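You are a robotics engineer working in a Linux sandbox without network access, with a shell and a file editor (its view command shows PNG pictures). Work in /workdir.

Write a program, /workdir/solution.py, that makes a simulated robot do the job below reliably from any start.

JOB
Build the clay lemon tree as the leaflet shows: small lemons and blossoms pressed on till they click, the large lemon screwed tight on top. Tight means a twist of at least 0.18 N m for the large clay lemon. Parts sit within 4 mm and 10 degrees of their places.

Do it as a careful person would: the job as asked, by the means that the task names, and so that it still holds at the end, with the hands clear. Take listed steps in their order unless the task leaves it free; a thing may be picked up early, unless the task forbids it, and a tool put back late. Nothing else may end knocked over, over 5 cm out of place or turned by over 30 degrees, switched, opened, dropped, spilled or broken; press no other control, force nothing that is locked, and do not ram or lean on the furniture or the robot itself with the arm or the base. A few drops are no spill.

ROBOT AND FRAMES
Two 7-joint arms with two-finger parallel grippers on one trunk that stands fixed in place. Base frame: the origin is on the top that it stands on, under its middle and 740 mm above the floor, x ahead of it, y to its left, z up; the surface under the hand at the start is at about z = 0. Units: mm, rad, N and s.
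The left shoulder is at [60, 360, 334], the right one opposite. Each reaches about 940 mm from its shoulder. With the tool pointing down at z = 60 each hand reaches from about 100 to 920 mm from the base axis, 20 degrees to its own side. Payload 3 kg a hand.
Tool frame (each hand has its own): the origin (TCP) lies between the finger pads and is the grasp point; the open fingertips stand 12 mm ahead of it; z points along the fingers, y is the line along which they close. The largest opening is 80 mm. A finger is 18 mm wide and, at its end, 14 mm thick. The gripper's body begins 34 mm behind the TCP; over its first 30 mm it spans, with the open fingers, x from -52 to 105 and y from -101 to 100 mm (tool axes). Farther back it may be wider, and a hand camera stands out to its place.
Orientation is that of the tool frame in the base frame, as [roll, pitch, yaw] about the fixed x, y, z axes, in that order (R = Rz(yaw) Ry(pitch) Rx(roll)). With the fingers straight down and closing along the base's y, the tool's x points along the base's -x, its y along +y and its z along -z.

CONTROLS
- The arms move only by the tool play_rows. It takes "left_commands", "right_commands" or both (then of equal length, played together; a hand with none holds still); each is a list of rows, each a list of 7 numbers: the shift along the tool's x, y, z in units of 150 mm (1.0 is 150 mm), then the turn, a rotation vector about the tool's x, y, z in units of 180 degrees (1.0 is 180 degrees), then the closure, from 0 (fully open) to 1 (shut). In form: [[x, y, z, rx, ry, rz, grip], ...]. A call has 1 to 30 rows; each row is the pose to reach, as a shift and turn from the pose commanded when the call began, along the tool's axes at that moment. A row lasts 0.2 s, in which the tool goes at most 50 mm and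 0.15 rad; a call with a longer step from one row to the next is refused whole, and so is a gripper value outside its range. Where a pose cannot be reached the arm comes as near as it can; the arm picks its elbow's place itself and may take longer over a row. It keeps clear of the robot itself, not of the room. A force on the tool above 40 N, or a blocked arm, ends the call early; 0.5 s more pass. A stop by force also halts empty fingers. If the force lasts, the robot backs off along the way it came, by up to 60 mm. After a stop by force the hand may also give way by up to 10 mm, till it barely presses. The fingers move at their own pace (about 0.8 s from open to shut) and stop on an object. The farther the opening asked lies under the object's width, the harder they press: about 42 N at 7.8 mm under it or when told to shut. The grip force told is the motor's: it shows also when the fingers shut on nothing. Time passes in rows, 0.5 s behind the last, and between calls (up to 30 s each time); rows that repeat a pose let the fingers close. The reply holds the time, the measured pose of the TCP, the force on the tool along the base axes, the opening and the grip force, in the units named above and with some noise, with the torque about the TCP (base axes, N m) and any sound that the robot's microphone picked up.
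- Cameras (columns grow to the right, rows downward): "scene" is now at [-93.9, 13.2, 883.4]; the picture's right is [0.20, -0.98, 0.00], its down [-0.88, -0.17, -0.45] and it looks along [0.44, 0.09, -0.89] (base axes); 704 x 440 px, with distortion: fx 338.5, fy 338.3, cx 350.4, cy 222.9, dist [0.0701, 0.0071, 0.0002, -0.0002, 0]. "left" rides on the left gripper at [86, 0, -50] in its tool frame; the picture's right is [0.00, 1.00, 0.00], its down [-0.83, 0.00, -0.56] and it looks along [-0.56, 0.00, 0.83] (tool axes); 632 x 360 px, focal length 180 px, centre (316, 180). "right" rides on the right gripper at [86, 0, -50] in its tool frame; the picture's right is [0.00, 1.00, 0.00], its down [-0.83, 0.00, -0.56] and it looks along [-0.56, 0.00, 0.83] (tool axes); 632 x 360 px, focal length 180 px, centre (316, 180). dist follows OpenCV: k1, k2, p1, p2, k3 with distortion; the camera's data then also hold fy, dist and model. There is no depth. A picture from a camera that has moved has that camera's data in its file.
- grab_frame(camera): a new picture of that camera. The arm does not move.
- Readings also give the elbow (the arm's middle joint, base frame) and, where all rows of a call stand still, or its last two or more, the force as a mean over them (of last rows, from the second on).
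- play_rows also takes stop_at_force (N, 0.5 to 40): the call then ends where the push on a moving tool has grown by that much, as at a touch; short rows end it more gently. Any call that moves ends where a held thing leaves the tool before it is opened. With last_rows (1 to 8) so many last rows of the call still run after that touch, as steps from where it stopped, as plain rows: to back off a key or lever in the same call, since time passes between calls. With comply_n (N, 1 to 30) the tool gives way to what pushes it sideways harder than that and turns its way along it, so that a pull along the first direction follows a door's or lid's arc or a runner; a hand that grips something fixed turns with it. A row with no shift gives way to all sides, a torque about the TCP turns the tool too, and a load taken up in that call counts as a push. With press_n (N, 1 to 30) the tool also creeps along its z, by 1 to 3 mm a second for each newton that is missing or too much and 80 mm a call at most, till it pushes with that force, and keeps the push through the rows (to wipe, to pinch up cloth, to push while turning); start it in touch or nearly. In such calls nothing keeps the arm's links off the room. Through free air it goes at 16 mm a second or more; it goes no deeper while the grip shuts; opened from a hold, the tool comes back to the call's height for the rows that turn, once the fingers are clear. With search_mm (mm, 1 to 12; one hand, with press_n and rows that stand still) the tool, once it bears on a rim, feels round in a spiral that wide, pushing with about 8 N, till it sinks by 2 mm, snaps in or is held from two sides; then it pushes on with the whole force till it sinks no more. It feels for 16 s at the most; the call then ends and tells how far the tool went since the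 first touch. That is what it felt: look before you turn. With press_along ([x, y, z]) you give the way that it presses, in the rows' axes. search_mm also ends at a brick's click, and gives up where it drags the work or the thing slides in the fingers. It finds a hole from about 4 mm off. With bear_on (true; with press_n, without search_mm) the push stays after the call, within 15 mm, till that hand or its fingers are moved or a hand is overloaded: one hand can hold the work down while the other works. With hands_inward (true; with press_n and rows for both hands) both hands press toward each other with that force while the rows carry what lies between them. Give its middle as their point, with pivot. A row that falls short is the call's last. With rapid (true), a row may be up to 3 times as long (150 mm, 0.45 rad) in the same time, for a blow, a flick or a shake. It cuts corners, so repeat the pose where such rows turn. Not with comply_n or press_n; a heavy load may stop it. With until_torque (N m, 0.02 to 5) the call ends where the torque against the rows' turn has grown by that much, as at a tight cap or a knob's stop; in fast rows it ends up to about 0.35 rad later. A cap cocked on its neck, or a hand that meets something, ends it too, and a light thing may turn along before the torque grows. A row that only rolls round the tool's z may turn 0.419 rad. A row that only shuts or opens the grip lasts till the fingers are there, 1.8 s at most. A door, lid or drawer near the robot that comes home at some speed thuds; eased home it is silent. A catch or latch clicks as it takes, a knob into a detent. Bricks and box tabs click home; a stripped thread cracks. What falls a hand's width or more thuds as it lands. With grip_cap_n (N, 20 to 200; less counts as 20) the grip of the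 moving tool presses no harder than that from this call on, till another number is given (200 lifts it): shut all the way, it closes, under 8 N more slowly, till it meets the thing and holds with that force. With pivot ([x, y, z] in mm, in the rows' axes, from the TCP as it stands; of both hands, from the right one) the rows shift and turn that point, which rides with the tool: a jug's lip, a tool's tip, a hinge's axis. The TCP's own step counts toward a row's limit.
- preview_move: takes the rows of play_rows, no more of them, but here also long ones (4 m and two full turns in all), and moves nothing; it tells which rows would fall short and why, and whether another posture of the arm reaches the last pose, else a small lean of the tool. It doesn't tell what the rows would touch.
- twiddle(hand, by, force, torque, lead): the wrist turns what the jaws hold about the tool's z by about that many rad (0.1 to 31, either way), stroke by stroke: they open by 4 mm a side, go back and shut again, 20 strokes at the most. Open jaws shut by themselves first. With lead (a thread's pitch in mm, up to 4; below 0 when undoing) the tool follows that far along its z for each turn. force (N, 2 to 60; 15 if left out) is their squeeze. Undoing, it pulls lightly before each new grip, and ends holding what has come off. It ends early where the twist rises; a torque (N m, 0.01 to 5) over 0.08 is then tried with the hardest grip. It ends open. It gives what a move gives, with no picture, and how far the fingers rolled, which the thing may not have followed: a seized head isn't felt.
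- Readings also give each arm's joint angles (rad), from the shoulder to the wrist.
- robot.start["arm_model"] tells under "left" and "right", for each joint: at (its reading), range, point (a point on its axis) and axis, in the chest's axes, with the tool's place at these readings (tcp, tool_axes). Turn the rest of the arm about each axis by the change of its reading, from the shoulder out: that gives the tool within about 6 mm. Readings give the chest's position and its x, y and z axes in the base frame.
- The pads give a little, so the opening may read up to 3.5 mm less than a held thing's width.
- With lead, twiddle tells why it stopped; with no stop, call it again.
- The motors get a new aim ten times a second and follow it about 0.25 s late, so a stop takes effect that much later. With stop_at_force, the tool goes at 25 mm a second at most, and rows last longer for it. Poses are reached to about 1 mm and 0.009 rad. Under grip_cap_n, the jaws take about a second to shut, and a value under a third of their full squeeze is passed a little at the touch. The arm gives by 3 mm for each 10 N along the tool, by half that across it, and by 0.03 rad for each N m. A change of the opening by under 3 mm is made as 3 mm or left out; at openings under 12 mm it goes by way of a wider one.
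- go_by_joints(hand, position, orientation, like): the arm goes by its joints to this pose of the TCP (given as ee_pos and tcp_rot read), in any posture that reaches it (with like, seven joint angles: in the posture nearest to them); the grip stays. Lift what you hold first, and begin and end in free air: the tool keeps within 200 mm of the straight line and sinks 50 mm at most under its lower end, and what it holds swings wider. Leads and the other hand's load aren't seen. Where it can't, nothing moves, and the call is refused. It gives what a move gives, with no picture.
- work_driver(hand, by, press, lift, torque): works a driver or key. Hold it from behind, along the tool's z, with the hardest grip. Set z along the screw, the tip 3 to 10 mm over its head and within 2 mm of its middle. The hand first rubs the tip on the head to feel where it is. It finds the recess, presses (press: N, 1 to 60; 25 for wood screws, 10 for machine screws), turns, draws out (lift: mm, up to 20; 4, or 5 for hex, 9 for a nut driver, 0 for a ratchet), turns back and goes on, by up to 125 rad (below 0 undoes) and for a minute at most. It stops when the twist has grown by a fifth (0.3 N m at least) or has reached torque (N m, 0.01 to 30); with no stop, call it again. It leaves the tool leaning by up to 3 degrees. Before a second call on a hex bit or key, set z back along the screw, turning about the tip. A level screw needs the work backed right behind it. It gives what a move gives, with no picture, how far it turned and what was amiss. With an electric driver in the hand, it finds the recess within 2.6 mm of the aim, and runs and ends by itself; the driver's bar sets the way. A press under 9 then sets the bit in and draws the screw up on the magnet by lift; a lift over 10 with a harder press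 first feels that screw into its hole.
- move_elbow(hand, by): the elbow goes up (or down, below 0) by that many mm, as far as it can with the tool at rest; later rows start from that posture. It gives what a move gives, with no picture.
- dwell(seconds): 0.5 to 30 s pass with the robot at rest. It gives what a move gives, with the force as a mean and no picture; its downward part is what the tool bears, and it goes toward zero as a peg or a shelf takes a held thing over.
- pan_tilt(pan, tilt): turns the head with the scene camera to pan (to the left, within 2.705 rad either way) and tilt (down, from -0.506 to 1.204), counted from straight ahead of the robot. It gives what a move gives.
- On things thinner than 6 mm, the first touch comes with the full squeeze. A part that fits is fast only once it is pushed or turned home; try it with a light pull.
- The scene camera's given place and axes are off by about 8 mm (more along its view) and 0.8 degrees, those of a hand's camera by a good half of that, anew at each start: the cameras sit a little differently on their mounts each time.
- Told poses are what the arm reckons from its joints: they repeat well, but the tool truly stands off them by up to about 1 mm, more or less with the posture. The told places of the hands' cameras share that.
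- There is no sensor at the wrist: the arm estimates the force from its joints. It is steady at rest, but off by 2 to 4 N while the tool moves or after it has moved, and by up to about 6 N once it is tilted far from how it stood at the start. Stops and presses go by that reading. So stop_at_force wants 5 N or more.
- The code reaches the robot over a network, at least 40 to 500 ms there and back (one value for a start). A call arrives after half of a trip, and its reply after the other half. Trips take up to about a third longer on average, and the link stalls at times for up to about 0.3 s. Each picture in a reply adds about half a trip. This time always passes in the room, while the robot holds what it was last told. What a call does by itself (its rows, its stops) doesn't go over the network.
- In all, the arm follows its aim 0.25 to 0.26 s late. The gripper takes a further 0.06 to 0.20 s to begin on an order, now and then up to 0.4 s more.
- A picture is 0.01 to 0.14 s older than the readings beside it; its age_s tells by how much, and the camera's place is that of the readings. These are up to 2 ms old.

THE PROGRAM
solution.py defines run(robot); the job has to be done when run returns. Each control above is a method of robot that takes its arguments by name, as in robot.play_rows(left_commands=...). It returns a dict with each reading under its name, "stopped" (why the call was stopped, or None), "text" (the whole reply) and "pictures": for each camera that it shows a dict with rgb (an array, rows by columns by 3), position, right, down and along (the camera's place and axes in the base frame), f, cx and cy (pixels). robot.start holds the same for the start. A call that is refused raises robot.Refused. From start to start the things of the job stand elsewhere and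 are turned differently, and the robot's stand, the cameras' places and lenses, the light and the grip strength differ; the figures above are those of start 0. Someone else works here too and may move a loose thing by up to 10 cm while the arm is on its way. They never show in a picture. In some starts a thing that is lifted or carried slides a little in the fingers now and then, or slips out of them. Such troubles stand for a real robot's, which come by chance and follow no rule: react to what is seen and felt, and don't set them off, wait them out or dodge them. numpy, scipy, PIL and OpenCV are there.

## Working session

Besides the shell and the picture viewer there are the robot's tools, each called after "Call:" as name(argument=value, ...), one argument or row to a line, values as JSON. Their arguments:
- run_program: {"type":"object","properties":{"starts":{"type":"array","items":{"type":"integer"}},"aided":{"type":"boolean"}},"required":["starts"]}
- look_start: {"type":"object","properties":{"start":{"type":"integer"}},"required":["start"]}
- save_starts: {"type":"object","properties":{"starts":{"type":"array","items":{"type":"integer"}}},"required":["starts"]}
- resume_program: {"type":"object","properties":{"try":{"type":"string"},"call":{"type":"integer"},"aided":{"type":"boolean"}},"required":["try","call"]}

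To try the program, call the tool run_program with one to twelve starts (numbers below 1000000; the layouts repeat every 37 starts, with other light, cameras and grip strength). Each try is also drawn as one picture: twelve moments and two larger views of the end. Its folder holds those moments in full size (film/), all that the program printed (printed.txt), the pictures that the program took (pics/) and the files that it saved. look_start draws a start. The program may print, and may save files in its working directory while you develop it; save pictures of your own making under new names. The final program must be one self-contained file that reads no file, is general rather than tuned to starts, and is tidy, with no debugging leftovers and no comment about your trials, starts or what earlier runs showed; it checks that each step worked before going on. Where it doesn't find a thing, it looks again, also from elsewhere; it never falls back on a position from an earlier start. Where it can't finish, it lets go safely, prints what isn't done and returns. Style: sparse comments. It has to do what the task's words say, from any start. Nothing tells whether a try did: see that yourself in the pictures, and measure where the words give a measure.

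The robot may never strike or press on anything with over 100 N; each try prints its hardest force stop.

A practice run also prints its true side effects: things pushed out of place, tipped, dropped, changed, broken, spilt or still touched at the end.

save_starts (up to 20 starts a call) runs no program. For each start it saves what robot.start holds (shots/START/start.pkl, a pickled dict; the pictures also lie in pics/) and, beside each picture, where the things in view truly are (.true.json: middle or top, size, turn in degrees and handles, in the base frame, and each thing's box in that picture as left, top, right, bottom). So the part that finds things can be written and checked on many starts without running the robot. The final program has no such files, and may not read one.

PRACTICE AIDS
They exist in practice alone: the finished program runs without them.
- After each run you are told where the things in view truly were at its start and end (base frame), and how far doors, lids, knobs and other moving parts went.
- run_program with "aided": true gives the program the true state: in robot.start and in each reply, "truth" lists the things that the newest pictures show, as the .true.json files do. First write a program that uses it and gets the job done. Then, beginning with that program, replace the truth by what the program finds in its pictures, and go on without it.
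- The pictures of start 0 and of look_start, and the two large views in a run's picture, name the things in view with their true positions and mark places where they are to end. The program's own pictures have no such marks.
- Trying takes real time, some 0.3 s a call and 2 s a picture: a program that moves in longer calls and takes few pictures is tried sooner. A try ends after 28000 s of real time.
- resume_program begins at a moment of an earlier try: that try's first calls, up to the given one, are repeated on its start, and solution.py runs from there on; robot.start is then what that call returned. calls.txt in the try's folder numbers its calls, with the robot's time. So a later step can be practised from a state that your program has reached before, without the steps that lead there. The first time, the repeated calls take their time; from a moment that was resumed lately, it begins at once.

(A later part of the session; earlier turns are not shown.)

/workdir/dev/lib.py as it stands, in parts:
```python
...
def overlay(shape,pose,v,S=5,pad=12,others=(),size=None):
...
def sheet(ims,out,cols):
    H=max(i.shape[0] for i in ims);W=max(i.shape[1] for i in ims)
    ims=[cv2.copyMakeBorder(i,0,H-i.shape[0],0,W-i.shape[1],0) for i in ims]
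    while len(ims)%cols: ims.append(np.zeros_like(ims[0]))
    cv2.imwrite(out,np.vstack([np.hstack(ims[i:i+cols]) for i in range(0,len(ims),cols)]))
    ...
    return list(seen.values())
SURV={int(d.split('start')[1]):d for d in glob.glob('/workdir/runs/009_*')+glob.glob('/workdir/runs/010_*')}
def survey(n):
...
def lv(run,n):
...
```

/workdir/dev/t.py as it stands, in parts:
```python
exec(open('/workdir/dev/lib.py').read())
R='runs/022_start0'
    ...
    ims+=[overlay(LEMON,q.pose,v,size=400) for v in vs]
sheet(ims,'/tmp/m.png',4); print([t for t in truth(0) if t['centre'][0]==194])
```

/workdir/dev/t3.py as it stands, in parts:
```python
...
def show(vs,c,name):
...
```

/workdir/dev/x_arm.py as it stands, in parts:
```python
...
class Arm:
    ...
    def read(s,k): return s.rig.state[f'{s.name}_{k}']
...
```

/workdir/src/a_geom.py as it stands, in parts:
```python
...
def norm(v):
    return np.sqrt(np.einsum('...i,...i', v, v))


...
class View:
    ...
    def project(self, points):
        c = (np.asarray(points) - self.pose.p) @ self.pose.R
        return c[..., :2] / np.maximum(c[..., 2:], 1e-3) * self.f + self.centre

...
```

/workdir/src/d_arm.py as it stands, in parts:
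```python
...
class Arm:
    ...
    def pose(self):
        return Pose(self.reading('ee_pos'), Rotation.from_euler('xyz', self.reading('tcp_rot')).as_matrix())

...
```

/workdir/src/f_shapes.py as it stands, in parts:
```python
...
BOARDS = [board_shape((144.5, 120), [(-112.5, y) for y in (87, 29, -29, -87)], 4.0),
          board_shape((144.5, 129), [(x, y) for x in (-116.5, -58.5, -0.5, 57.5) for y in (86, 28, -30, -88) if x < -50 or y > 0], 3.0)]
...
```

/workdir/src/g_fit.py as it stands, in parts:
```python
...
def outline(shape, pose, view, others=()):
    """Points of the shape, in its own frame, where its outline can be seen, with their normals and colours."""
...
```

```bash
cd /workdir && grep -v "^ *[0-9]* \{5\}[a-z]* \?[a-z]*\( piece\)\?(" runs/024_start0/log.txt | cut -c1-210 | sed -n 4,125p
```

```text
  48 < survey v11 (-105.0 654.0 0.0) pot(284.4 52.2 0.2) t0 h79 y-3.7 s0.76 ['(-1.6 -3.9 6.1)', '(1.6 5.3 6.0)']
  48 > add long trunk piece 1
  48  > inspect long trunk piece(242.1 461.0 0.4) t3 h-83 y-3.9 s0.80
  57  < inspect v13 long trunk piece(246.4 457.7 1.6) t8 h159 y-6.5 s0.74
  63  approach opt[left c6.0 (246 460 22) z(-0.55 -0.32 -0.77) x(-0.7 -0.3 0.6) g38 lean45] 
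  63  > pick long trunk piece(246.4 457.7 1.6) t8 h159 y-6.5 s0.74 opt[left c6.0 (246 460 22) z(-0.55 -0.32 -0.77) x(-0.7 -0.3 0.6) g38 lean45]
  65   fit pick v14 long trunk piece(246.4 457.8 1.7) t8 h158 y158.9 s0.58 d (-0.0 0.1 0.0) ray -0.0 rot (-0.2 -0.2 -0.3)
  66   . play_rows l {'stop_at_force': 8} (245.8 459.3 21.7) F (0 -0 0) gap 37.9
  67   . play_rows l {'grip_cap_n': 25} (246.0 459.3 21.9) F (0 -0 0) gap 21.1
  68   . play_rows l {'stop_at_force': 25} (243.8 463.5 71.1) F (1 0 -2) gap 21.1
  68  > slide_on left
  68   > line_up left
  72    approach opt[left c0.9 (286 51 125) z(-0.47 0.53 -0.71) x(-0.5 0.5 0.7) g30 lean45] 
  74    fit check_hold v15 long trunk piece(280.1 57.9 225.1) t13 h-44 y85.8 s0.39 d (-1.7 2.2 -0.3) ray -0.4 rot (9.6 9.6 0.3)
  74    fit check_tree v15 pot(284.4 52.2 0.2) t0 h73 y-3.7 s0.76 d (0.0 -0.0 0.0) ray 0.0 rot (0.0 0.0 -0.0)
  76    approach opt[left c0.6 (287 49 172) z(-0.33 0.40 -0.85) x(-0.6 0.6 0.5) g30 lean31] 
  78    fit check_hold v16 long trunk piece(287.8 49.5 225.9) t9 h139 y84.8 s0.59 d (1.2 -1.3 0.1) ray 0.8 rot (-5.5 -6.8 -1.1)
  78    fit check_tree v16 pot(284.5 52.1 0.2) t0 h58 y-3.7 s0.75 d (0.1 -0.1 0.0) ray 0.0 rot (0.0 0.0 -0.0)
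  79    POSTURE left (1.14 -0.00 -0.03 2.30 -0.32 1.48 -0.38) (0.86 -0.00 0.25 2.30 -0.32 1.48 -0.38)
  80    approach opt[left c0.6 (284 49 151) z(0.03 0.64 -0.77) x(0.0 0.8 0.6) g30 lean40] 
  82    fit check_hold v17 long trunk piece(286.4 52.3 225.6) t3 h174 y40.6 s0.41 d (0.8 0.3 0.1) ray -0.1 rot (-0.1 -2.9 -0.7)
  82    fit check_tree v17 pot(284.6 52.1 0.2) t0 h52 y-3.7 s0.77 d (0.1 -0.0 0.0) ray 0.0 rot (0.0 0.0 -0.0)
  82   > insert left
  83    . play_rows l {'stop_at_force': 10} (283.6 49.2 225.6) F (0 2 1) gap 21.0
  84    . play_rows l {'stop_at_force': 6} (284.4 48.6 202.6) F (2 3 -1) gap 21.0 stopped in row 8 (left hand): touch
  85    . play_rows l {'press_n': 9, 'search_mm': 4} (284.0 48.6 123.1) F (3 1 2) gap 21.0 the left tool went since the first touch: [0.0, 0.1, -50.8]
  85   < insert True 30.0s
  87  > confirm left
  89   fit check_tree v18 pot(284.5 52.0 0.2) t0 h61 y-3.7 s0.79 d (-0.1 -0.1 0.0) ray 0.0 rot (0.0 -0.0 0.0)
  89   fit confirm v18 long trunk piece(284.5 52.2 60.2) t0 h-82 y40.3 s0.09 d (0.0 0.1 -0.0) ray -0.0 rot (0.4 0.1 -0.1)
  97   fit check_tree v20 pot(284.2 51.8 0.2) t0 h-117 y-3.7 s0.72 d (-0.3 -0.1 -0.0) ray -0.1 rot (0.1 -0.0 0.0)
  97   fit confirm v20 long trunk piece(284.5 52.0 60.1) t3 h-145 y40.2 s0.22 d (-0.3 -0.2 -0.1) ray -0.0 rot (1.5 -2.2 -0.1)
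  97 > clear_around_pot
  97  > inspect large lemon(189.9 210.6 30.3) t88 h-51 y-41.6 s0.79
 105  < inspect v22 large lemon(189.6 209.5 29.1) t86 h-50 y-36.0 s0.67
 108  approach opt[right c5.6 (207 188 31) z(0.05 -0.06 -1.00) x(0.6 -0.8 0.1) g58 lean90] 
 108  > pick large lemon(189.6 209.5 29.1) t86 h-50 y-36.0 s0.67 opt[right c5.6 (207 188 31) z(0.05 -0.06 -1.00) x(0.6 -0.8 0.1) g58 lean90]
 110   fit pick v23 large lemon(189.8 209.4 29.1) t86 h-50 y-44.2 s0.80 d (0.3 -0.0 0.0) ray -0.1 rot (0.3 -0.3 0.4)
 111   . play_rows r {'stop_at_force': 8} (207.7 188.2 30.9) F (0 0 2) gap 58.0
 112   . play_rows r {'grip_cap_n': 25} (207.8 188.6 31.3) F (-0 0 2) gap 41.2
 113   . play_rows r {'stop_at_force': 25} (207.0 188.3 81.7) F (0 -0 -0) gap 41.2
 113  > put_down right
 118   approach opt[right c5.2 (452 -403 21) z(-0.01 0.01 -1.00) x(-0.7 -0.7 0.0) g50 lean90] 
 120   fit check_hold v24 large lemon(472.1 -383.9 68.3) t88 h-135 y-92.3 s0.38 d (0.7 0.1 -1.5) ray 1.3 rot (-2.4 0.3 0.1)
 121   . play_rows r {'stop_at_force': 6} (451.5 -402.4 22.1) F (1 0 2) gap 41.2 stopped in row 10 (right hand): touch
 123  > inspect small lemon(174.5 -60.0 16.4) t94 h26 y157.4 s0.71
 134  < inspect v26 small lemon(174.9 -60.3 18.7) t99 h26 y-152.7 s0.68
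 139  approach opt[left c14.4 (193 -51 19) z(-0.03 -0.40 -0.92) x(0.1 0.9 -0.4) g58 lean83] 
 139  > pick small lemon(174.9 -60.3 18.7) t99 h26 y-152.7 s0.68 opt[left c14.4 (193 -51 19) z(-0.03 -0.40 -0.92) x(0.1 0.9 -0.4) g58 lean83]
 141   fit pick v27 small lemon(175.0 -60.4 18.5) t98 h26 y-152.6 s0.73 d (0.1 -0.2 -0.1) ray 0.2 rot (0.0 -0.4 0.0)
 142   . play_rows l {'stop_at_force': 8} (193.7 -51.0 18.5) F (1 0 2) gap 58.0
 143   . play_rows l {'grip_cap_n': 35} (193.6 -51.0 18.6) F (1 0 2) gap 37.2
 145  ! pick Trouble('the small lemon is not between the fingers')
 145 ! clear_around_pot Trouble('the small lemon is not between the fingers')
 145 > recover
 145  > survey
 188  fit locate_pot v39 pot(284.4 52.3 0.2) t0 h58 y-3.7 s0.73 d (0.2 0.5 0.0) ray 0.2 rot (-0.1 0.0 -0.0)
 188  < survey v39 (-105.0 654.0 0.0) pot(284.4 52.3 0.2) t0 h58 y-3.7 s0.73 ['(-1.6 -3.9 6.1)', '(1.6 5.3 6.0)']
 188      large branch(368.4 303.4 9.9) t0 h-106 y-0.0 s0.71
 188      small branch(474.3 -289.2 8.9) t9 h0 y83.6 s0.69
 188      small lemon(269.5 -177.4 9.5) t1 h-18 y4.8 s0.89
 188      small lemon(269.9 -235.0 9.0) t4 h-63 y2.0 s0.85
 188      small lemon(349.1 -233.3 22.9) t86 h105 y165.8 s0.83
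 188      small lemon(369.8 -124.7 20.2) t77 h134 y-174.4 s0.81
 188      small lemon(268.3 -333.2 21.0) t82 h99 y124.6 s0.81
 188      small lemon(382.3 -280.1 22.6) t85 h147 y-166.0 s0.81
 188      large lemon(466.2 -374.2 20.9) t86 h-136 y-127.8 s0.76
 188      small lemon(178.8 -63.0 17.6) t98 h37 y-172.4 s0.75
 188      small lemon(381.9 -368.6 10.4) t75 h166 y-174.4 s0.74
 188      long trunk piece(240.3 380.6 10.5) t1 h-98 y2.7 s0.74
 188      short trunk piece(217.0 273.8 9.7) t4 h93 y4.5 s0.63
 188 > clear_around_pot
 188 > add large branch 2
 188  > inspect large branch(368.4 303.4 9.9) t0 h-106 y-0.0 s0.71
 194  < inspect v41 large branch(368.3 303.0 9.8) t0 h-117 y-0.0 s0.73
 197  approach opt[right c1.6 (368 303 30) z(0.00 0.00 -1.00) x(1.0 -0.0 0.0) g41 lean-0] 
 197  > pick large branch(368.3 303.0 9.8) t0 h-117 y-0.0 s0.73 opt[right c1.6 (368 303 30) z(0.00 0.00 -1.00) x(1.0 -0.0 0.0) g41 lean-0]
 199   fit pick v42 large branch(368.4 303.5 9.8) t0 h-9 y-0.1 s0.68 d (0.2 0.6 -0.0) ray -0.1 rot (-0.1 0.2 -0.1)
 200   . play_rows r {'stop_at_force': 8} (368.5 302.9 30.1) F (0 -0 3) gap 41.6
 201   . play_rows r {'grip_cap_n': 25} (368.6 302.9 30.2) F (0 -0 3) gap 24.8
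 202   . play_rows r {'stop_at_force': 25} (367.9 302.9 79.7) F (0 -0 -2) gap 24.8
 202  > slide_on right
 202   > line_up right
 205    approach opt[right c0.6 (285 52 181) z(0.01 0.00 -1.00) x(1.0 -0.1 0.0) g34 lean1] 
 207    fit check_hold v43 large branch(285.4 53.0 225.4) t0 h67 y-3.5 s0.59 d (0.5 0.5 0.0) ray -0.4 rot (-0.0 0.2 0.1)
 207    fit check_tree v43 pot(284.5 52.4 0.2) t0 h52 y-3.7 s0.73 d (0.1 0.1 -0.0) ray -0.0 rot (-0.0 0.0 0.1)
 207   > insert right
 208    . play_rows r {'stop_at_force': 10} (284.1 51.8 225.3) F (0 -1 1) gap 24.8
 209    . play_rows r {'stop_at_force': 6} (284.3 51.8 181.2) F (-0 0 1) gap 24.8
 209   < insert True 5.9s
 211  > confirm right
 213   fit check_tree v44 pot(284.5 52.3 0.2) t0 h30 y-3.6 s0.50 d (0.1 -0.0 -0.0) ray -0.0 rot (0.0 0.0 0.0)
 213   fit check_tree v44 large branch(284.5 52.5 96.4) t0 h-58 y-3.5 s0.60 d (0.1 0.1 0.2) ray -0.2 rot (0.2 0.1 -0.0)
 213   fit confirm v44 large branch(284.6 52.6 96.7) t0 h-73 y-3.5 s0.60 d (0.1 0.0 0.4) ray -0.4 rot (0.1 -0.0 -0.0)
 213 > add small lemon 3
 213  > inspect small lemon(269.5 -177.4 9.5) t1 h-18 y4.8 s0.89
 222  < inspect v46 small lemon(269.1 -178.2 10.0) t2 h36 y2.3 s0.84
 225  approach opt[left c0.2 (270 -178 29) z(-0.03 -0.02 -1.00) x(0.7 0.7 -0.0) g47 lean0] 
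 225  > pick small lemon(269.1 -178.2 10.0) t2 h36 y2.3 s0.84 opt[left c0.2 (270 -178 29) z(-0.03 -0.02 -1.00) x(0.7 0.7 -0.0) g47 lean0]
 227   fit pick v47 small lemon(269.2 -178.4 9.8) t2 h42 y0.3 s0.80 d (0.1 -0.1 -0.2) ray 0.2 rot (-0.1 -0.2 0.3)
 228   . play_rows l {'stop_at_force': 8} (269.5 -177.8 29.5) F (1 -0 0) gap 47.0
 229   . play_rows l {'grip_cap_n': 35} (269.5 -177.6 29.4) F (1 0 0) gap 30.4
 230   . play_rows l {'stop_at_force': 25} (269.9 -177.7 79.8) F (1 0 -2) gap 30.4
 230  > press_on left
 230   > line_up left
 233    approach opt[left c0.2 (331 -0 125) z(-0.00 0.00 -1.00) x(-0.9 0.3 0.0) g39 lean-0] 
 235    fit check_hold v48 small lemon(335.7 -1.7 142.5) t12 h152 y115.6 s0.38 d (1.0 0.3 -2.7) ray 2.0 rot (-5.6 -10.7 -0.1)
 235    fit check_tree v48 pot(284.4 52.4 0.2) t0 h-65 y-3.7 s0.33 d (-0.1 -0.0 -0.0) ray -0.0 rot (0.0 -0.0 -0.0)
 235    fit check_tree v48 large branch(283.9 52.4 96.7) t0 h1 y-3.4 s0.45 d (-0.7 -0.1 0.3) ray -0.5 rot (-0.2 -0.1 0.1)
 238    approach opt[left c0.2 (231 5 127) z(-0.01 0.21 -0.98) x(-0.2 1.0 0.2) g39 lean12] 
 240    fit check_hold v49 small lemon(230.6 6.1 147.7) t5 h35 y55.5 s0.34 d (0.0 1.4 1.6) ray -2.1 rot (-2.9 3.8 -1.5)
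 240    fit check_tree v49 pot(284.4 52.3 0.2) t0 h8 y-3.6 s0.29 d (-0.1 -0.1 -0.0) ray -0.0 rot (0.0 -0.0 0.0)
 240    fit check_tree v49 large branch(284.6 51.9 96.9) t0 h-16 y-3.5 s0.59 d (0.7 -0.5 0.2) ray 0.3 rot (0.0 -0.0 -0.1)
 240   > insert left
 241    . play_rows l {'stop_at_force': 10} (231.2 3.9 142.4) F (1 2 -1) gap 30.4
 242    . play_rows l {'stop_at_force': 6} (230.9 4.5 132.5) F (2 2 2) gap 30.4 stopped in row 4 (left hand): touch
 242   < insert True 4.1s
 243   . play_rows l {'press_n': 12} (231.7 3.7 130.9) F (0 4 13) gap 30.4
 244   . play_rows l {'press_n': 17} (231.5 2.7 130.1) F (-0 3 16) gap 30.4
 245   . play_rows l {'press_n': 22} (231.5 1.7 129.2) F (-0 2 20) gap 30.4
 246   . play_rows l {'press_n': 27} (231.2 3.3 117.8) F (-1 5 22) gap 30.4 heard: snap
 249  > confirm left
```

```bash
cd /workdir && awk '$1>=249' runs/024_start0/log.txt | cut -c1-230 | head -60; cat > dev/show.py <<'EOF'
# show.py RUN kind n... : overlays of believed parts (kind: held|tree|loose name filter) 
exec(open('/workdir/dev/lib.py').read())
run=glob.glob('/workdir/runs/'+sys.argv[1]+'*')[0]; ims=[]
for n in map(int,sys.argv[2:]):
    v=lv(run,n); S=float(os.environ.get('S',1)); im=cv2.resize(v.rgb[...,::-1],None,fx=S,fy=S,interpolation=cv2.INTER_CUBIC)
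    allp=sum(v.parts.values(),[])
    for k,ps in v.parts.items():
        for p in ps:
            if os.environ.get('RAW'): break
            pts=outline(p.shape,p.pose,v,[o for o in allp if o is not p and o.shape not in BOARDS])[0]
            for u in v.project(p.pose@pts)[::2]: cv2.circle(im,tuple(((u+.5)*S).astype(int).tolist()),0 if S<2 else 1,(255,0,255) if k!='held' else (255,255,0),-1)
    if os.environ.get('B'): x0,y0,x1,y1=(int(int(k)*S) for k in os.environ['B'].split(',')); im=im[y0:y1,x0:x1].copy()
    cv2.putText(im,str(n),(5,20),0,.7,(0,0,255),2); ims.append(im)
sheet(ims,'/tmp/m.png',int(os.environ.get('C',2)))
EOF
S=2 B=200,120,430,360 C=3 python3 dev/show.py 024 15 16 17 48 49 50
```

```text
 249  > confirm left
 251   fit check_tree v50 pot(284.4 52.2 0.2) t0 h-92 y-3.6 s0.31 d (-0.1 -0.1 0.0) ray -0.0 rot (0.1 -0.0 0.0)
 251   fit check_tree v50 large branch(285.4 52.5 97.4) t5 h-141 y-3.8 s0.58 d (-0.1 -0.2 0.4) ray -0.4 rot (3.0 -3.8 -0.2)
 251   fit confirm v50 small lemon(233.7 6.5 101.3) t8 h-152 y55.2 s0.73 d (0.2 0.3 0.8) ray -0.8 rot (0.8 -3.4 -0.2)
 251 > add small lemon 4
 251  > inspect small lemon(269.8 -236.6 9.8) t1 h-7 y1.9 s0.85
 258  < inspect v52 small lemon(269.1 -236.6 9.5) t3 h25 y0.5 s0.75
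 261  approach opt[left c0.7 (270 -236 29) z(-0.05 -0.02 -1.00) x(-0.9 -0.4 0.1) g47 lean-0] 
 261  > pick small lemon(269.1 -236.6 9.5) t3 h25 y0.5 s0.75 opt[left c0.7 (270 -236 29) z(-0.05 -0.02 -1.00) x(-0.9 -0.4 0.1) g47 lean-0]
 263   fit pick v53 small lemon(269.4 -236.5 9.4) t3 h25 y24.9 s0.47 d (0.1 0.1 -0.1) ray 0.2 rot (0.2 -0.5 -0.0)
 264   . play_rows l {'stop_at_force': 8} (270.0 -236.8 28.8) F (1 0 0) gap 47.5
 265   . play_rows l {'grip_cap_n': 35} (270.0 -236.7 28.8) F (1 0 0) gap 30.4
 266   . play_rows l {'stop_at_force': 25} (270.2 -236.0 78.2) F (-1 0 -1) gap 30.4
 266  > press_on left
 266   > line_up left
 269    approach opt[left c0.3 (329 -2 126) z(0.06 0.05 -1.00) x(-1.0 0.1 -0.1) g39 lean1] 
 271    fit check_hold v54 small lemon(334.5 -2.7 145.9) t20 h-176 y-4.5 s0.42 d (0.7 0.4 -1.9) ray 1.4 rot (-1.7 -16.1 -1.0)
 271    fit check_tree v54 pot(284.3 52.4 0.2) t0 h121 y-3.7 s0.34 d (-0.2 0.1 0.0) ray -0.0 rot (-0.0 -0.1 0.0)
 271    fit check_tree v54 large branch(284.7 52.9 97.5) t5 h-143 y-3.9 s0.50 d (-0.7 0.5 0.1) ray -0.2 rot (-0.1 -0.1 -0.1)
 274    approach opt[left c0.3 (329 -2 128) z(-0.22 0.00 -0.98) x(-1.0 -0.2 0.2) g39 lean17] 
 276    fit check_hold v55 small lemon(328.2 -1.3 146.9) t5 h-122 y11.3 s0.45 d (1.0 0.5 0.0) ray 0.8 rot (1.6 1.1 0.5)
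 276    fit check_tree v55 pot(284.4 52.3 0.2) t0 h90 y-3.7 s0.32 d (-0.1 -0.0 0.0) ray -0.0 rot (0.0 -0.0 -0.0)
 276    fit check_tree v55 large branch(284.8 52.8 97.8) t5 h-138 y-3.8 s0.55 d (0.3 -0.1 0.3) ray -0.3 rot (0.2 0.5 0.2)
 276   > insert left
 277    . play_rows l {'stop_at_force': 10} (328.2 -2.1 142.7) F (1 0 1) gap 30.4
 278    . play_rows l {'stop_at_force': 6} (330.1 -3.0 131.4) F (1 0 0) gap 30.4 stopped in row 4 (left hand): touch
 278   < insert True 4.3s
 279   . play_rows l {'press_n': 12} (330.3 -2.8 129.4) F (-0 1 12) gap 30.4
 280   . play_rows l {'press_n': 17} (330.3 -3.1 129.0) F (-2 2 17) gap 30.2
 281   . play_rows l {'press_n': 22} (331.3 -3.3 127.8) F (-4 3 22) gap 30.5
 282   . play_rows l {'press_n': 27} (331.5 -3.2 127.3) F (-4 2 26) gap 30.5
 283   . play_rows l {'press_n': 30} (332.4 -4.8 125.6) F (-3 -0 30) gap 30.7
 284   . play_rows l  (326.0 -2.4 153.9) F (6 -4 -5) gap 30.2 heard: snap
 285   > line_up left
 287    approach opt[left c0.1 (329 -2 127) z(-0.21 -0.02 -0.98) x(-1.0 -0.2 0.2) g39 lean16] 
 289    fit check_hold v56 small lemon(331.0 -0.8 147.2) t12 h-136 y11.0 s0.34 d (0.1 -0.2 1.0) ray -0.6 rot (5.8 -5.1 0.2)
 289    fit check_tree v56 pot(284.5 52.3 0.2) t0 h15 y-3.7 s0.15 d (0.1 -0.0 -0.0) ray -0.0 rot (0.0 0.0 -0.0)
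 289    fit check_tree v56 large branch(284.6 51.7 97.8) t3 h-170 y-2.1 s0.04 d (-0.1 -0.6 -0.0) ray -0.3 rot (-2.6 0.5 1.5)
 289   ! line_up Trouble('the tree has been moved')
 289  ! press_on Trouble('the tree has been moved')
 289 ! add Trouble('the tree has been moved')
 289 > recover
 289  > put_down left
 291   POSTURE left (0.09 0.16 -0.16 2.62 -0.01 0.76 -0.35) (0.50 -0.07 -0.26 2.55 0.15 0.94 0.02)
 291   . go_by_joints l  (433.2 247.7 178.1) F (3 2 7) gap 37.7 stopped (left hand): the force on the tool passed its limit at 48 N (the readings are from after the stop)
 291  ! put_down Trouble('move stopped: stopped (left hand): the force on the tool passed its limit at 48 N (the readings are from after the stop); the commanded pose is now the measured one')
 291 ! recover Trouble('move stopped: stopped (left hand): the force on the tool passed its limit at 48 N (the readings are from after the stop); the commanded pose is now the measured one')
 291 > recover
 291  > put_down left
 292   POSTURE left (0.18 0.05 0.08 2.78 -0.01 0.70 -0.28) (0.49 -0.07 -0.27 2.56 0.17 0.93 -0.05)
 292   . go_by_joints l  (431.7 252.8 176.1) F (-1 -1 2) gap 37.2 stopped (left hand): the force on the tool passed its limit at 46 N (the readings are from after the stop)
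 292  ! put_down Trouble('move stopped: stopped (left hand): the force on the tool passed its limit at 46 N (the readings are from after the stop); the commanded pose is now the measured one')
 292 ! recover Trouble('move stopped: stopped (left hand): the force on the tool passed its limit at 46 N (the readings are from after the stop); the commanded pose is now the measured one')
 292 > recover
 292  > put_down left
 293   . go_by_joints l  (431.8 254.1 171.6) F (-1 2 -1) gap 35.8 heard: pop stopped (left hand): the force on the tool passed its limit at 47 N (the readings are from after the stop)
 293  ! put_down Trouble('move stopped: stopped (left hand): the force on the tool passed its limit at 47 N (the readings are from after the stop); the commanded pose is now the measured one')
 293 ! recover Trouble('move stopped: stopped (left hand): the force on the tool passed its limit at 47 N (the readings are from after the stop); the commanded pose is now the measured one')
 293 > recover
 293  > put_down left
```

View /tmp/m.png

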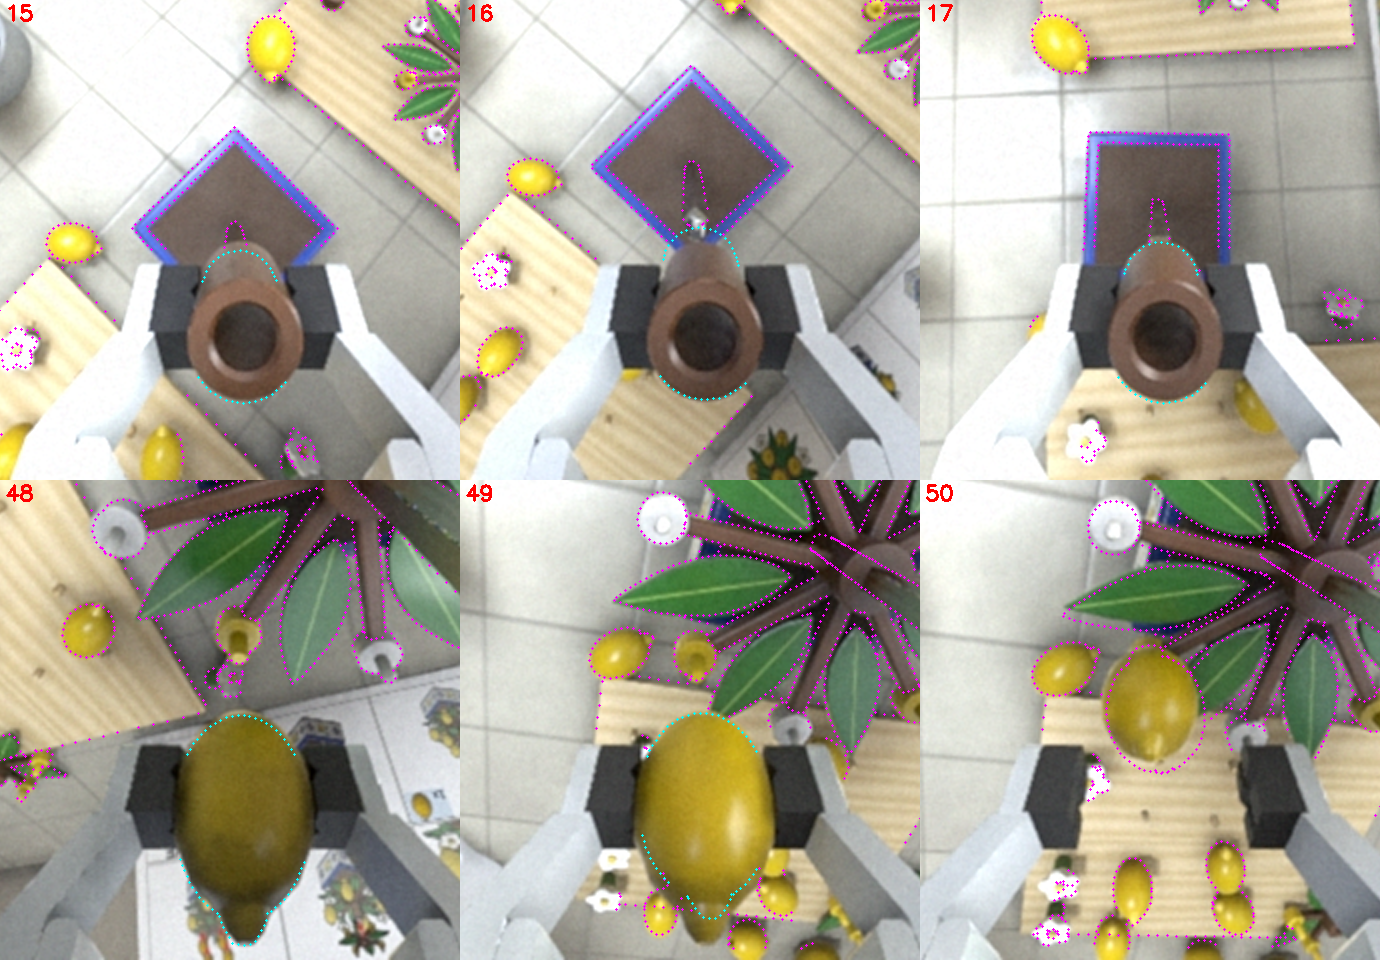

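```bash
cd /workdir && cut -c1-220 runs/018_start0/printed.txt | head -60; grep -n "def run" -A45 runs/018_start0/solution.py | cut -c1-200 | tail -48
```

```text
up t 99.2 [231.9, 5.9, 154.5] F [0.3, 1.2, -2.1] gap 41.3 0.0 |
still t 100.1 [231.9, 5.8, 154.3] F [0.3, 1.2, -2.0] gap 41.3 0.1 |
refit large branch [284.7  52.6  97.4] [-3.4 -3.3] -3.8 0.44 1137
f1 left 0.4 [ 0.  0. -1.]
f1 shut t 114.2 [220.2, -129.3, 28.2] F [1.1, 1.1, -0.4] gap 27.6 24.7 |
inhand mouth [-0.3  0.1 18.5] was [ 0.   0.  19.4] axis [ 0.028  0.056 -0.998] was [ 0.  0. -1.] 0.51 180
bring 0.2 [ 0.02  0.06 -1.  ] [278.9 -22.5 120.3]
near t 123.3 [278.1, -23.2, 134.2] F [1.8, 2.0, 0.8] gap 27.6 24.8 |
f1 press5 t 126.2 [278.0, -23.4, 125.2] F [1.5, 0.7, 0.9] gap 27.6 24.5 |
f1 press8 t 128.9 [278.8, -23.4, 120.2] F [1.0, 2.0, 7.6] gap 27.6 24.4 |
f1 press12 t 131.6 [279.3, -23.3, 118.5] F [0.9, 5.7, 11.3] gap 27.4 23.5 | heard: snap
f1 press16 t 134.2 [279.5, -24.0, 116.6] F [2.5, 4.6, 15.5] gap 27.4 24.0 |
f1 press20 t 136.9 [279.6, -24.2, 115.6] F [2.2, 4.6, 19.9] gap 27.4 24.4 |
inhand mouth [-0.3  1.5 18.7] was [-0.3  0.1 18.5] axis [-0.02  -0.069 -0.997] was [ 0.028  0.056 -0.998] 0.34 197
open t 139.7 [279.7, -23.4, 118.7] F [1.2, 1.8, -0.2] gap 38.5 0.0 |
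up t 141.2 [278.3, -23.6, 157.9] F [1.2, 0.3, -1.1] gap 38.5 0.1 |
refit large branch [284.9  52.5  96.7] [-2.4 -3.5] -3.7 0.47 2333
987:def run(robot):
988-    g,P=start(robot) if robot.start['t']<1 else (Rig(robot),None)
989-    P=scene0(g); a=g.left; P['l1'].pose=peg(P['b1'],6)
990-    r=a.play(a.rows(a.pose.moved(Z*50),15)); brief(r,'left','up'); r=a.still(); brief(r,'left','still')
991-    refit(a,P['b1'],others=[P['l1']])
992-    a=take(g,'f1',[0,15,-15],np.arange(10)*np.pi/5+np.pi/2); a.hold=inhand(a); o=bring(a,[peg(P['b1'],3)]); a.line(o.tool.moved(Z*14),step=10); a.still(); snap(a,'f1_near'); brief(g.state,a.name,'
993-    press(a,'f1',(5,8,12,16,20)); snap(a,'f1_on'); inhand(a); r=a.set_gap(38); brief(r,a.name,'open'); r=a.play(a.rows(a.pose.moved(Z*50),15)); brief(r,a.name,'up'); a.still();  refit(a,P['b1'],ot
```

```bash
cd /workdir && cut -c1-200 runs/017_start0/printed.txt | head -30; cut -c1-200 runs/019_start0/printed.txt | head -40; sed -n 238,256p runs/024_start0/calls.txt | cut -c1-220
```

```text
l1 left 0.5 [ 0.  0. -1.]
l1 shut t 69.9 [270.3, -236.4, 27.9] F [1.2, 1.2, 0.5] gap 30.0 24.3 | left joints allow a turn about the tool's z of: [4.712, -2.094]
bring 1.6 [ 0.  0. -1.] [231.8   5.9 124.3]
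near t 78.6 [231.6, 5.6, 137.6] F [0.9, 0.5, 0.1] gap 30.0 24.5 | left joints allow a turn about the tool's z of: [4.712, -0.873]
l1 press4 t 81.4 [231.9, 5.2, 125.8] F [0.1, -0.8, 0.2] gap 30.0 24.2 | left joints allow a turn about the tool's z of: [4.712, -0.873]
l1 press8 t 84.1 [232.3, 4.8, 118.5] F [0.0, 0.4, 7.2] gap 30.0 24.4 | left joints allow a turn about the tool's z of: [4.712, -0.873]
l1 press12 t 86.7 [232.3, 4.8, 118.0] F [-1.2, -0.4, 10.9] gap 30.0 24.4 | left joints allow a turn about the tool's z of: [4.712, -0.873]
l1 press16 t 89.4 [232.7, 4.8, 117.4] F [-1.5, 0.8, 15.5] gap 30.0 24.6 | left joints allow a turn about the tool's z of: [4.712, -0.873]
l1 press20 t 92.0 [231.7, 3.8, 115.3] F [-2.6, -0.5, 19.8] gap 30.2 25.5 | left joints allow a turn about the tool's z of: [4.712, -0.873] heard: snap
l1 press25 t 94.7 [231.8, 3.7, 114.1] F [-6.0, 2.3, 25.2] gap 30.4 26.7 | left joints allow a turn about the tool's z of: [4.712, -0.873]
open t 97.2 [231.6, 4.1, 116.5] F [0.2, -1.3, 0.5] gap 41.3 0.2 | left joints allow a turn about the tool's z of: [4.712, -0.873]
Traceback (most recent call last):
  File "solution.py", line 978, in run
    press(a,'l1'); snap(a,'l1_on'); leave(a)
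                                    ~~~~~^^^
  File "solution.py", line 965, in leave
    r=a.set_gap(a.part.shape.width+rel); a.load=NO_BALLS; brief(r,a.name,'open'); a.line(a.pose.moved(Z*50),step=15); a.part.pose=a.opt.goal; a.rig.parts[a.key]=a.part; snap(a,a.key+'_done')
                                                                                  ~~~~~~^^^^^^^^^^^^^^^^^^^^^^^^^^^^
  File "solution.py", line 454, in line
    raise Trouble(f'the {self.name} arm fell short')
<run_path>.Trouble: the left arm fell short
t2 right 2.1 [-0.45  0.45 -0.77]
t2 shut t 158.1 [243.0, 459.0, 27.4] F [1.5, -0.6, 1.9] gap 21.3 25.6 |
inhand mouth [-16.9  -0.3  20.3] was [-17.4   0.   20.7] axis [ 0.649  0.005 -0.761] was [ 0.643  0.    -0.766] 0.55 71
bring 0.3 [-0.44 -0.48 -0.76] [284.5  52.4 178.4]
on t 168.9 [284.8, 52.3, 178.5] F [-0.8, 2.0, 2.5] gap 21.3 25.2 |
open t 170.2 [284.8, 52.2, 178.2] F [-1.4, 2.2, 2.1] gap 32.3 0.2 |
b2 right 0.7 [-0.16 -0.   -0.99]
b2 shut t 183.8 [476.8, -288.5, 28.8] F [1.1, -0.5, 2.1] gap 24.5 24.4 |
inhand mouth [-0.3 -0.2 19.1] was [ 0.  0. 20.] axis [ 0.011 -0.005 -1.   ] was [-0. -0. -1.] 0.65 836
bring 1.3 [-0.01 -0.   -1.  ] [284.4  52.4 176.1]
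on t 194.6 [283.9, 52.1, 176.2] F [-0.3, 0.3, 0.7] gap 24.5 24.4 |
open t 195.9 [284.0, 52.1, 176.5] F [-0.2, 0.4, 1.2] gap 35.6 0.1 |
t3 right 1.8 [ 0.  0. -1.]
t3 shut t 211.7 [216.1, 274.7, 25.4] F [0.5, 0.5, 2.4] gap 21.4 23.9 |
inhand mouth [ 0.2 -0.1 15.8] was [ 0.  0. 16.] axis [-0.018  0.011 -1.   ] was [ 0.  0. -1.] 0.98 63
bring 0.3 [-0.02  0.01 -1.  ] [284.5  52.  182.8]
on t 222.2 [284.8, 52.2, 184.6] F [-0.3, -0.7, 2.9] gap 21.4 23.8 | stopped in row 12 (right hand): the force on the tool changed by as much as was asked; the commanded pose now lies on the row's line
open t 223.5 [284.8, 52.2, 184.6] F [0.0, -0.5, 2.3] gap 32.3 0.2 |
big right 4.7 [-0.1   0.12 -0.99]
big shut t 239.1 [207.0, 188.8, 30.9] F [-0.7, -0.7, 1.8] gap 41.2 25.3 |
inhand mouth [28.2  0.8  4.2] was [26.7  0.   7.1] axis [-0.994 -0.064 -0.09 ] was [-0.966 -0.    -0.259] 0.44 147
bring 1.5 [ 0.01 -0.01 -1.  ] [381.  331.7  32. ]
laid t 257.0 [380.8, 331.5, 31.9] F [0.0, -0.7, 1.7] gap 41.2 25.4 |
open t 258.1 [380.8, 331.4, 31.8] F [-0.3, -0.9, 1.7] gap 52.2 0.0 |
[379.02866861 348.58260859  27.99852703] [380.         359.83565686  27.3641461 ] [ 0.05322091 -0.99856995  0.00505891] 0.7913625521075368
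big left 1.1 [-0.04  0.76 -0.65]
big shut t 275.9 [380.5, 321.0, 27.9] F [1.6, 2.2, 2.0] gap 41.3 22.4 |
inhand mouth [22.8  0.7 19.6] was [17.7  0.  21.1] axis [-0.712 -0.02  -0.702] was [-0.643 -0.    -0.766] 0.57 112
Traceback (most recent call last):
  File "solution.py", line 998, in run
    o=bring(a,[Pose((328.4,-178,9)),Pose((386.4,-178,9)),Pose((216.2,216,9))]); a.line(o.tool.moved(Z*14),step=10); snap(a,'big_near'); a.line(o.tool,step=3,stop_at_force=6); brief(g.state,a.name,'on 
  File "solution.py", line 963, in bring
    o=best_option(a,cs,g.obstacles(),a.load); print('bring',round(o.cost,1),o.tool.axis.round(2),o.tool.p.round(1)); a.travel(o.above,o.q); a.opt=o; return o
                                                                            ^^^^^^^^^^^
AttributeError: 'NoneType' object has no attribute 'axis'
238 430.2 s go_by_joints
239 430.3 s preview_move
240 431.2 s play_rows
241 431.4 s grab_frame
242 433.2 s play_rows
243 434.7 s play_rows
244 437.0 s play_rows
245 439.2 s play_rows
246 441.5 s play_rows
247 443.7 s play_rows
248 446.6 s play_rows
249 447.9 s play_rows
250 448.8 s play_rows
251 449.6 s play_rows
252 449.8 s grab_frame
253 452.4 s play_rows
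254 456.3 s go_by_joints
255 457.1 s play_rows
256 457.3 s grab_frame
```

```bash
cd /workdir && cat > dev/t3.py <<'EOF'
exec(open('/workdir/dev/lib.py').read())
run='runs/024_start0'; ims=[]
for n,k,name,c in ((48,'held','small lemon',None),(54,'held','small lemon',None),(24,'held','large lemon',None),(45,'loose','small lemon',(269,-178,28)),(47,'loose','small lemon',(269,-178,28)),(25,'loose','small lemon',(193,-51,15)),(27,'loose','small lemon',(193,-51,15)),(23,'loose','large lemon',(207,188,30)),
    (12,'loose','long trunk piece',(242,459,18)),(13,'loose','long trunk piece',(242,459,18)),(14,'loose','long trunk piece',(242,459,18)),(19,'tree','long trunk piece',(284,52,78))):
    v=lv(run,n); p=v.parts[k][0] if c is None else min(v.parts[k],key=lambda p:norm(p.centre-c))
    ims.append(overlay(p.shape,p.pose,v,size=340,pad=8))
sheet(ims,'/tmp/m.png',4)
EOF
python3 dev/t3.py
```

```text
(no output)
```

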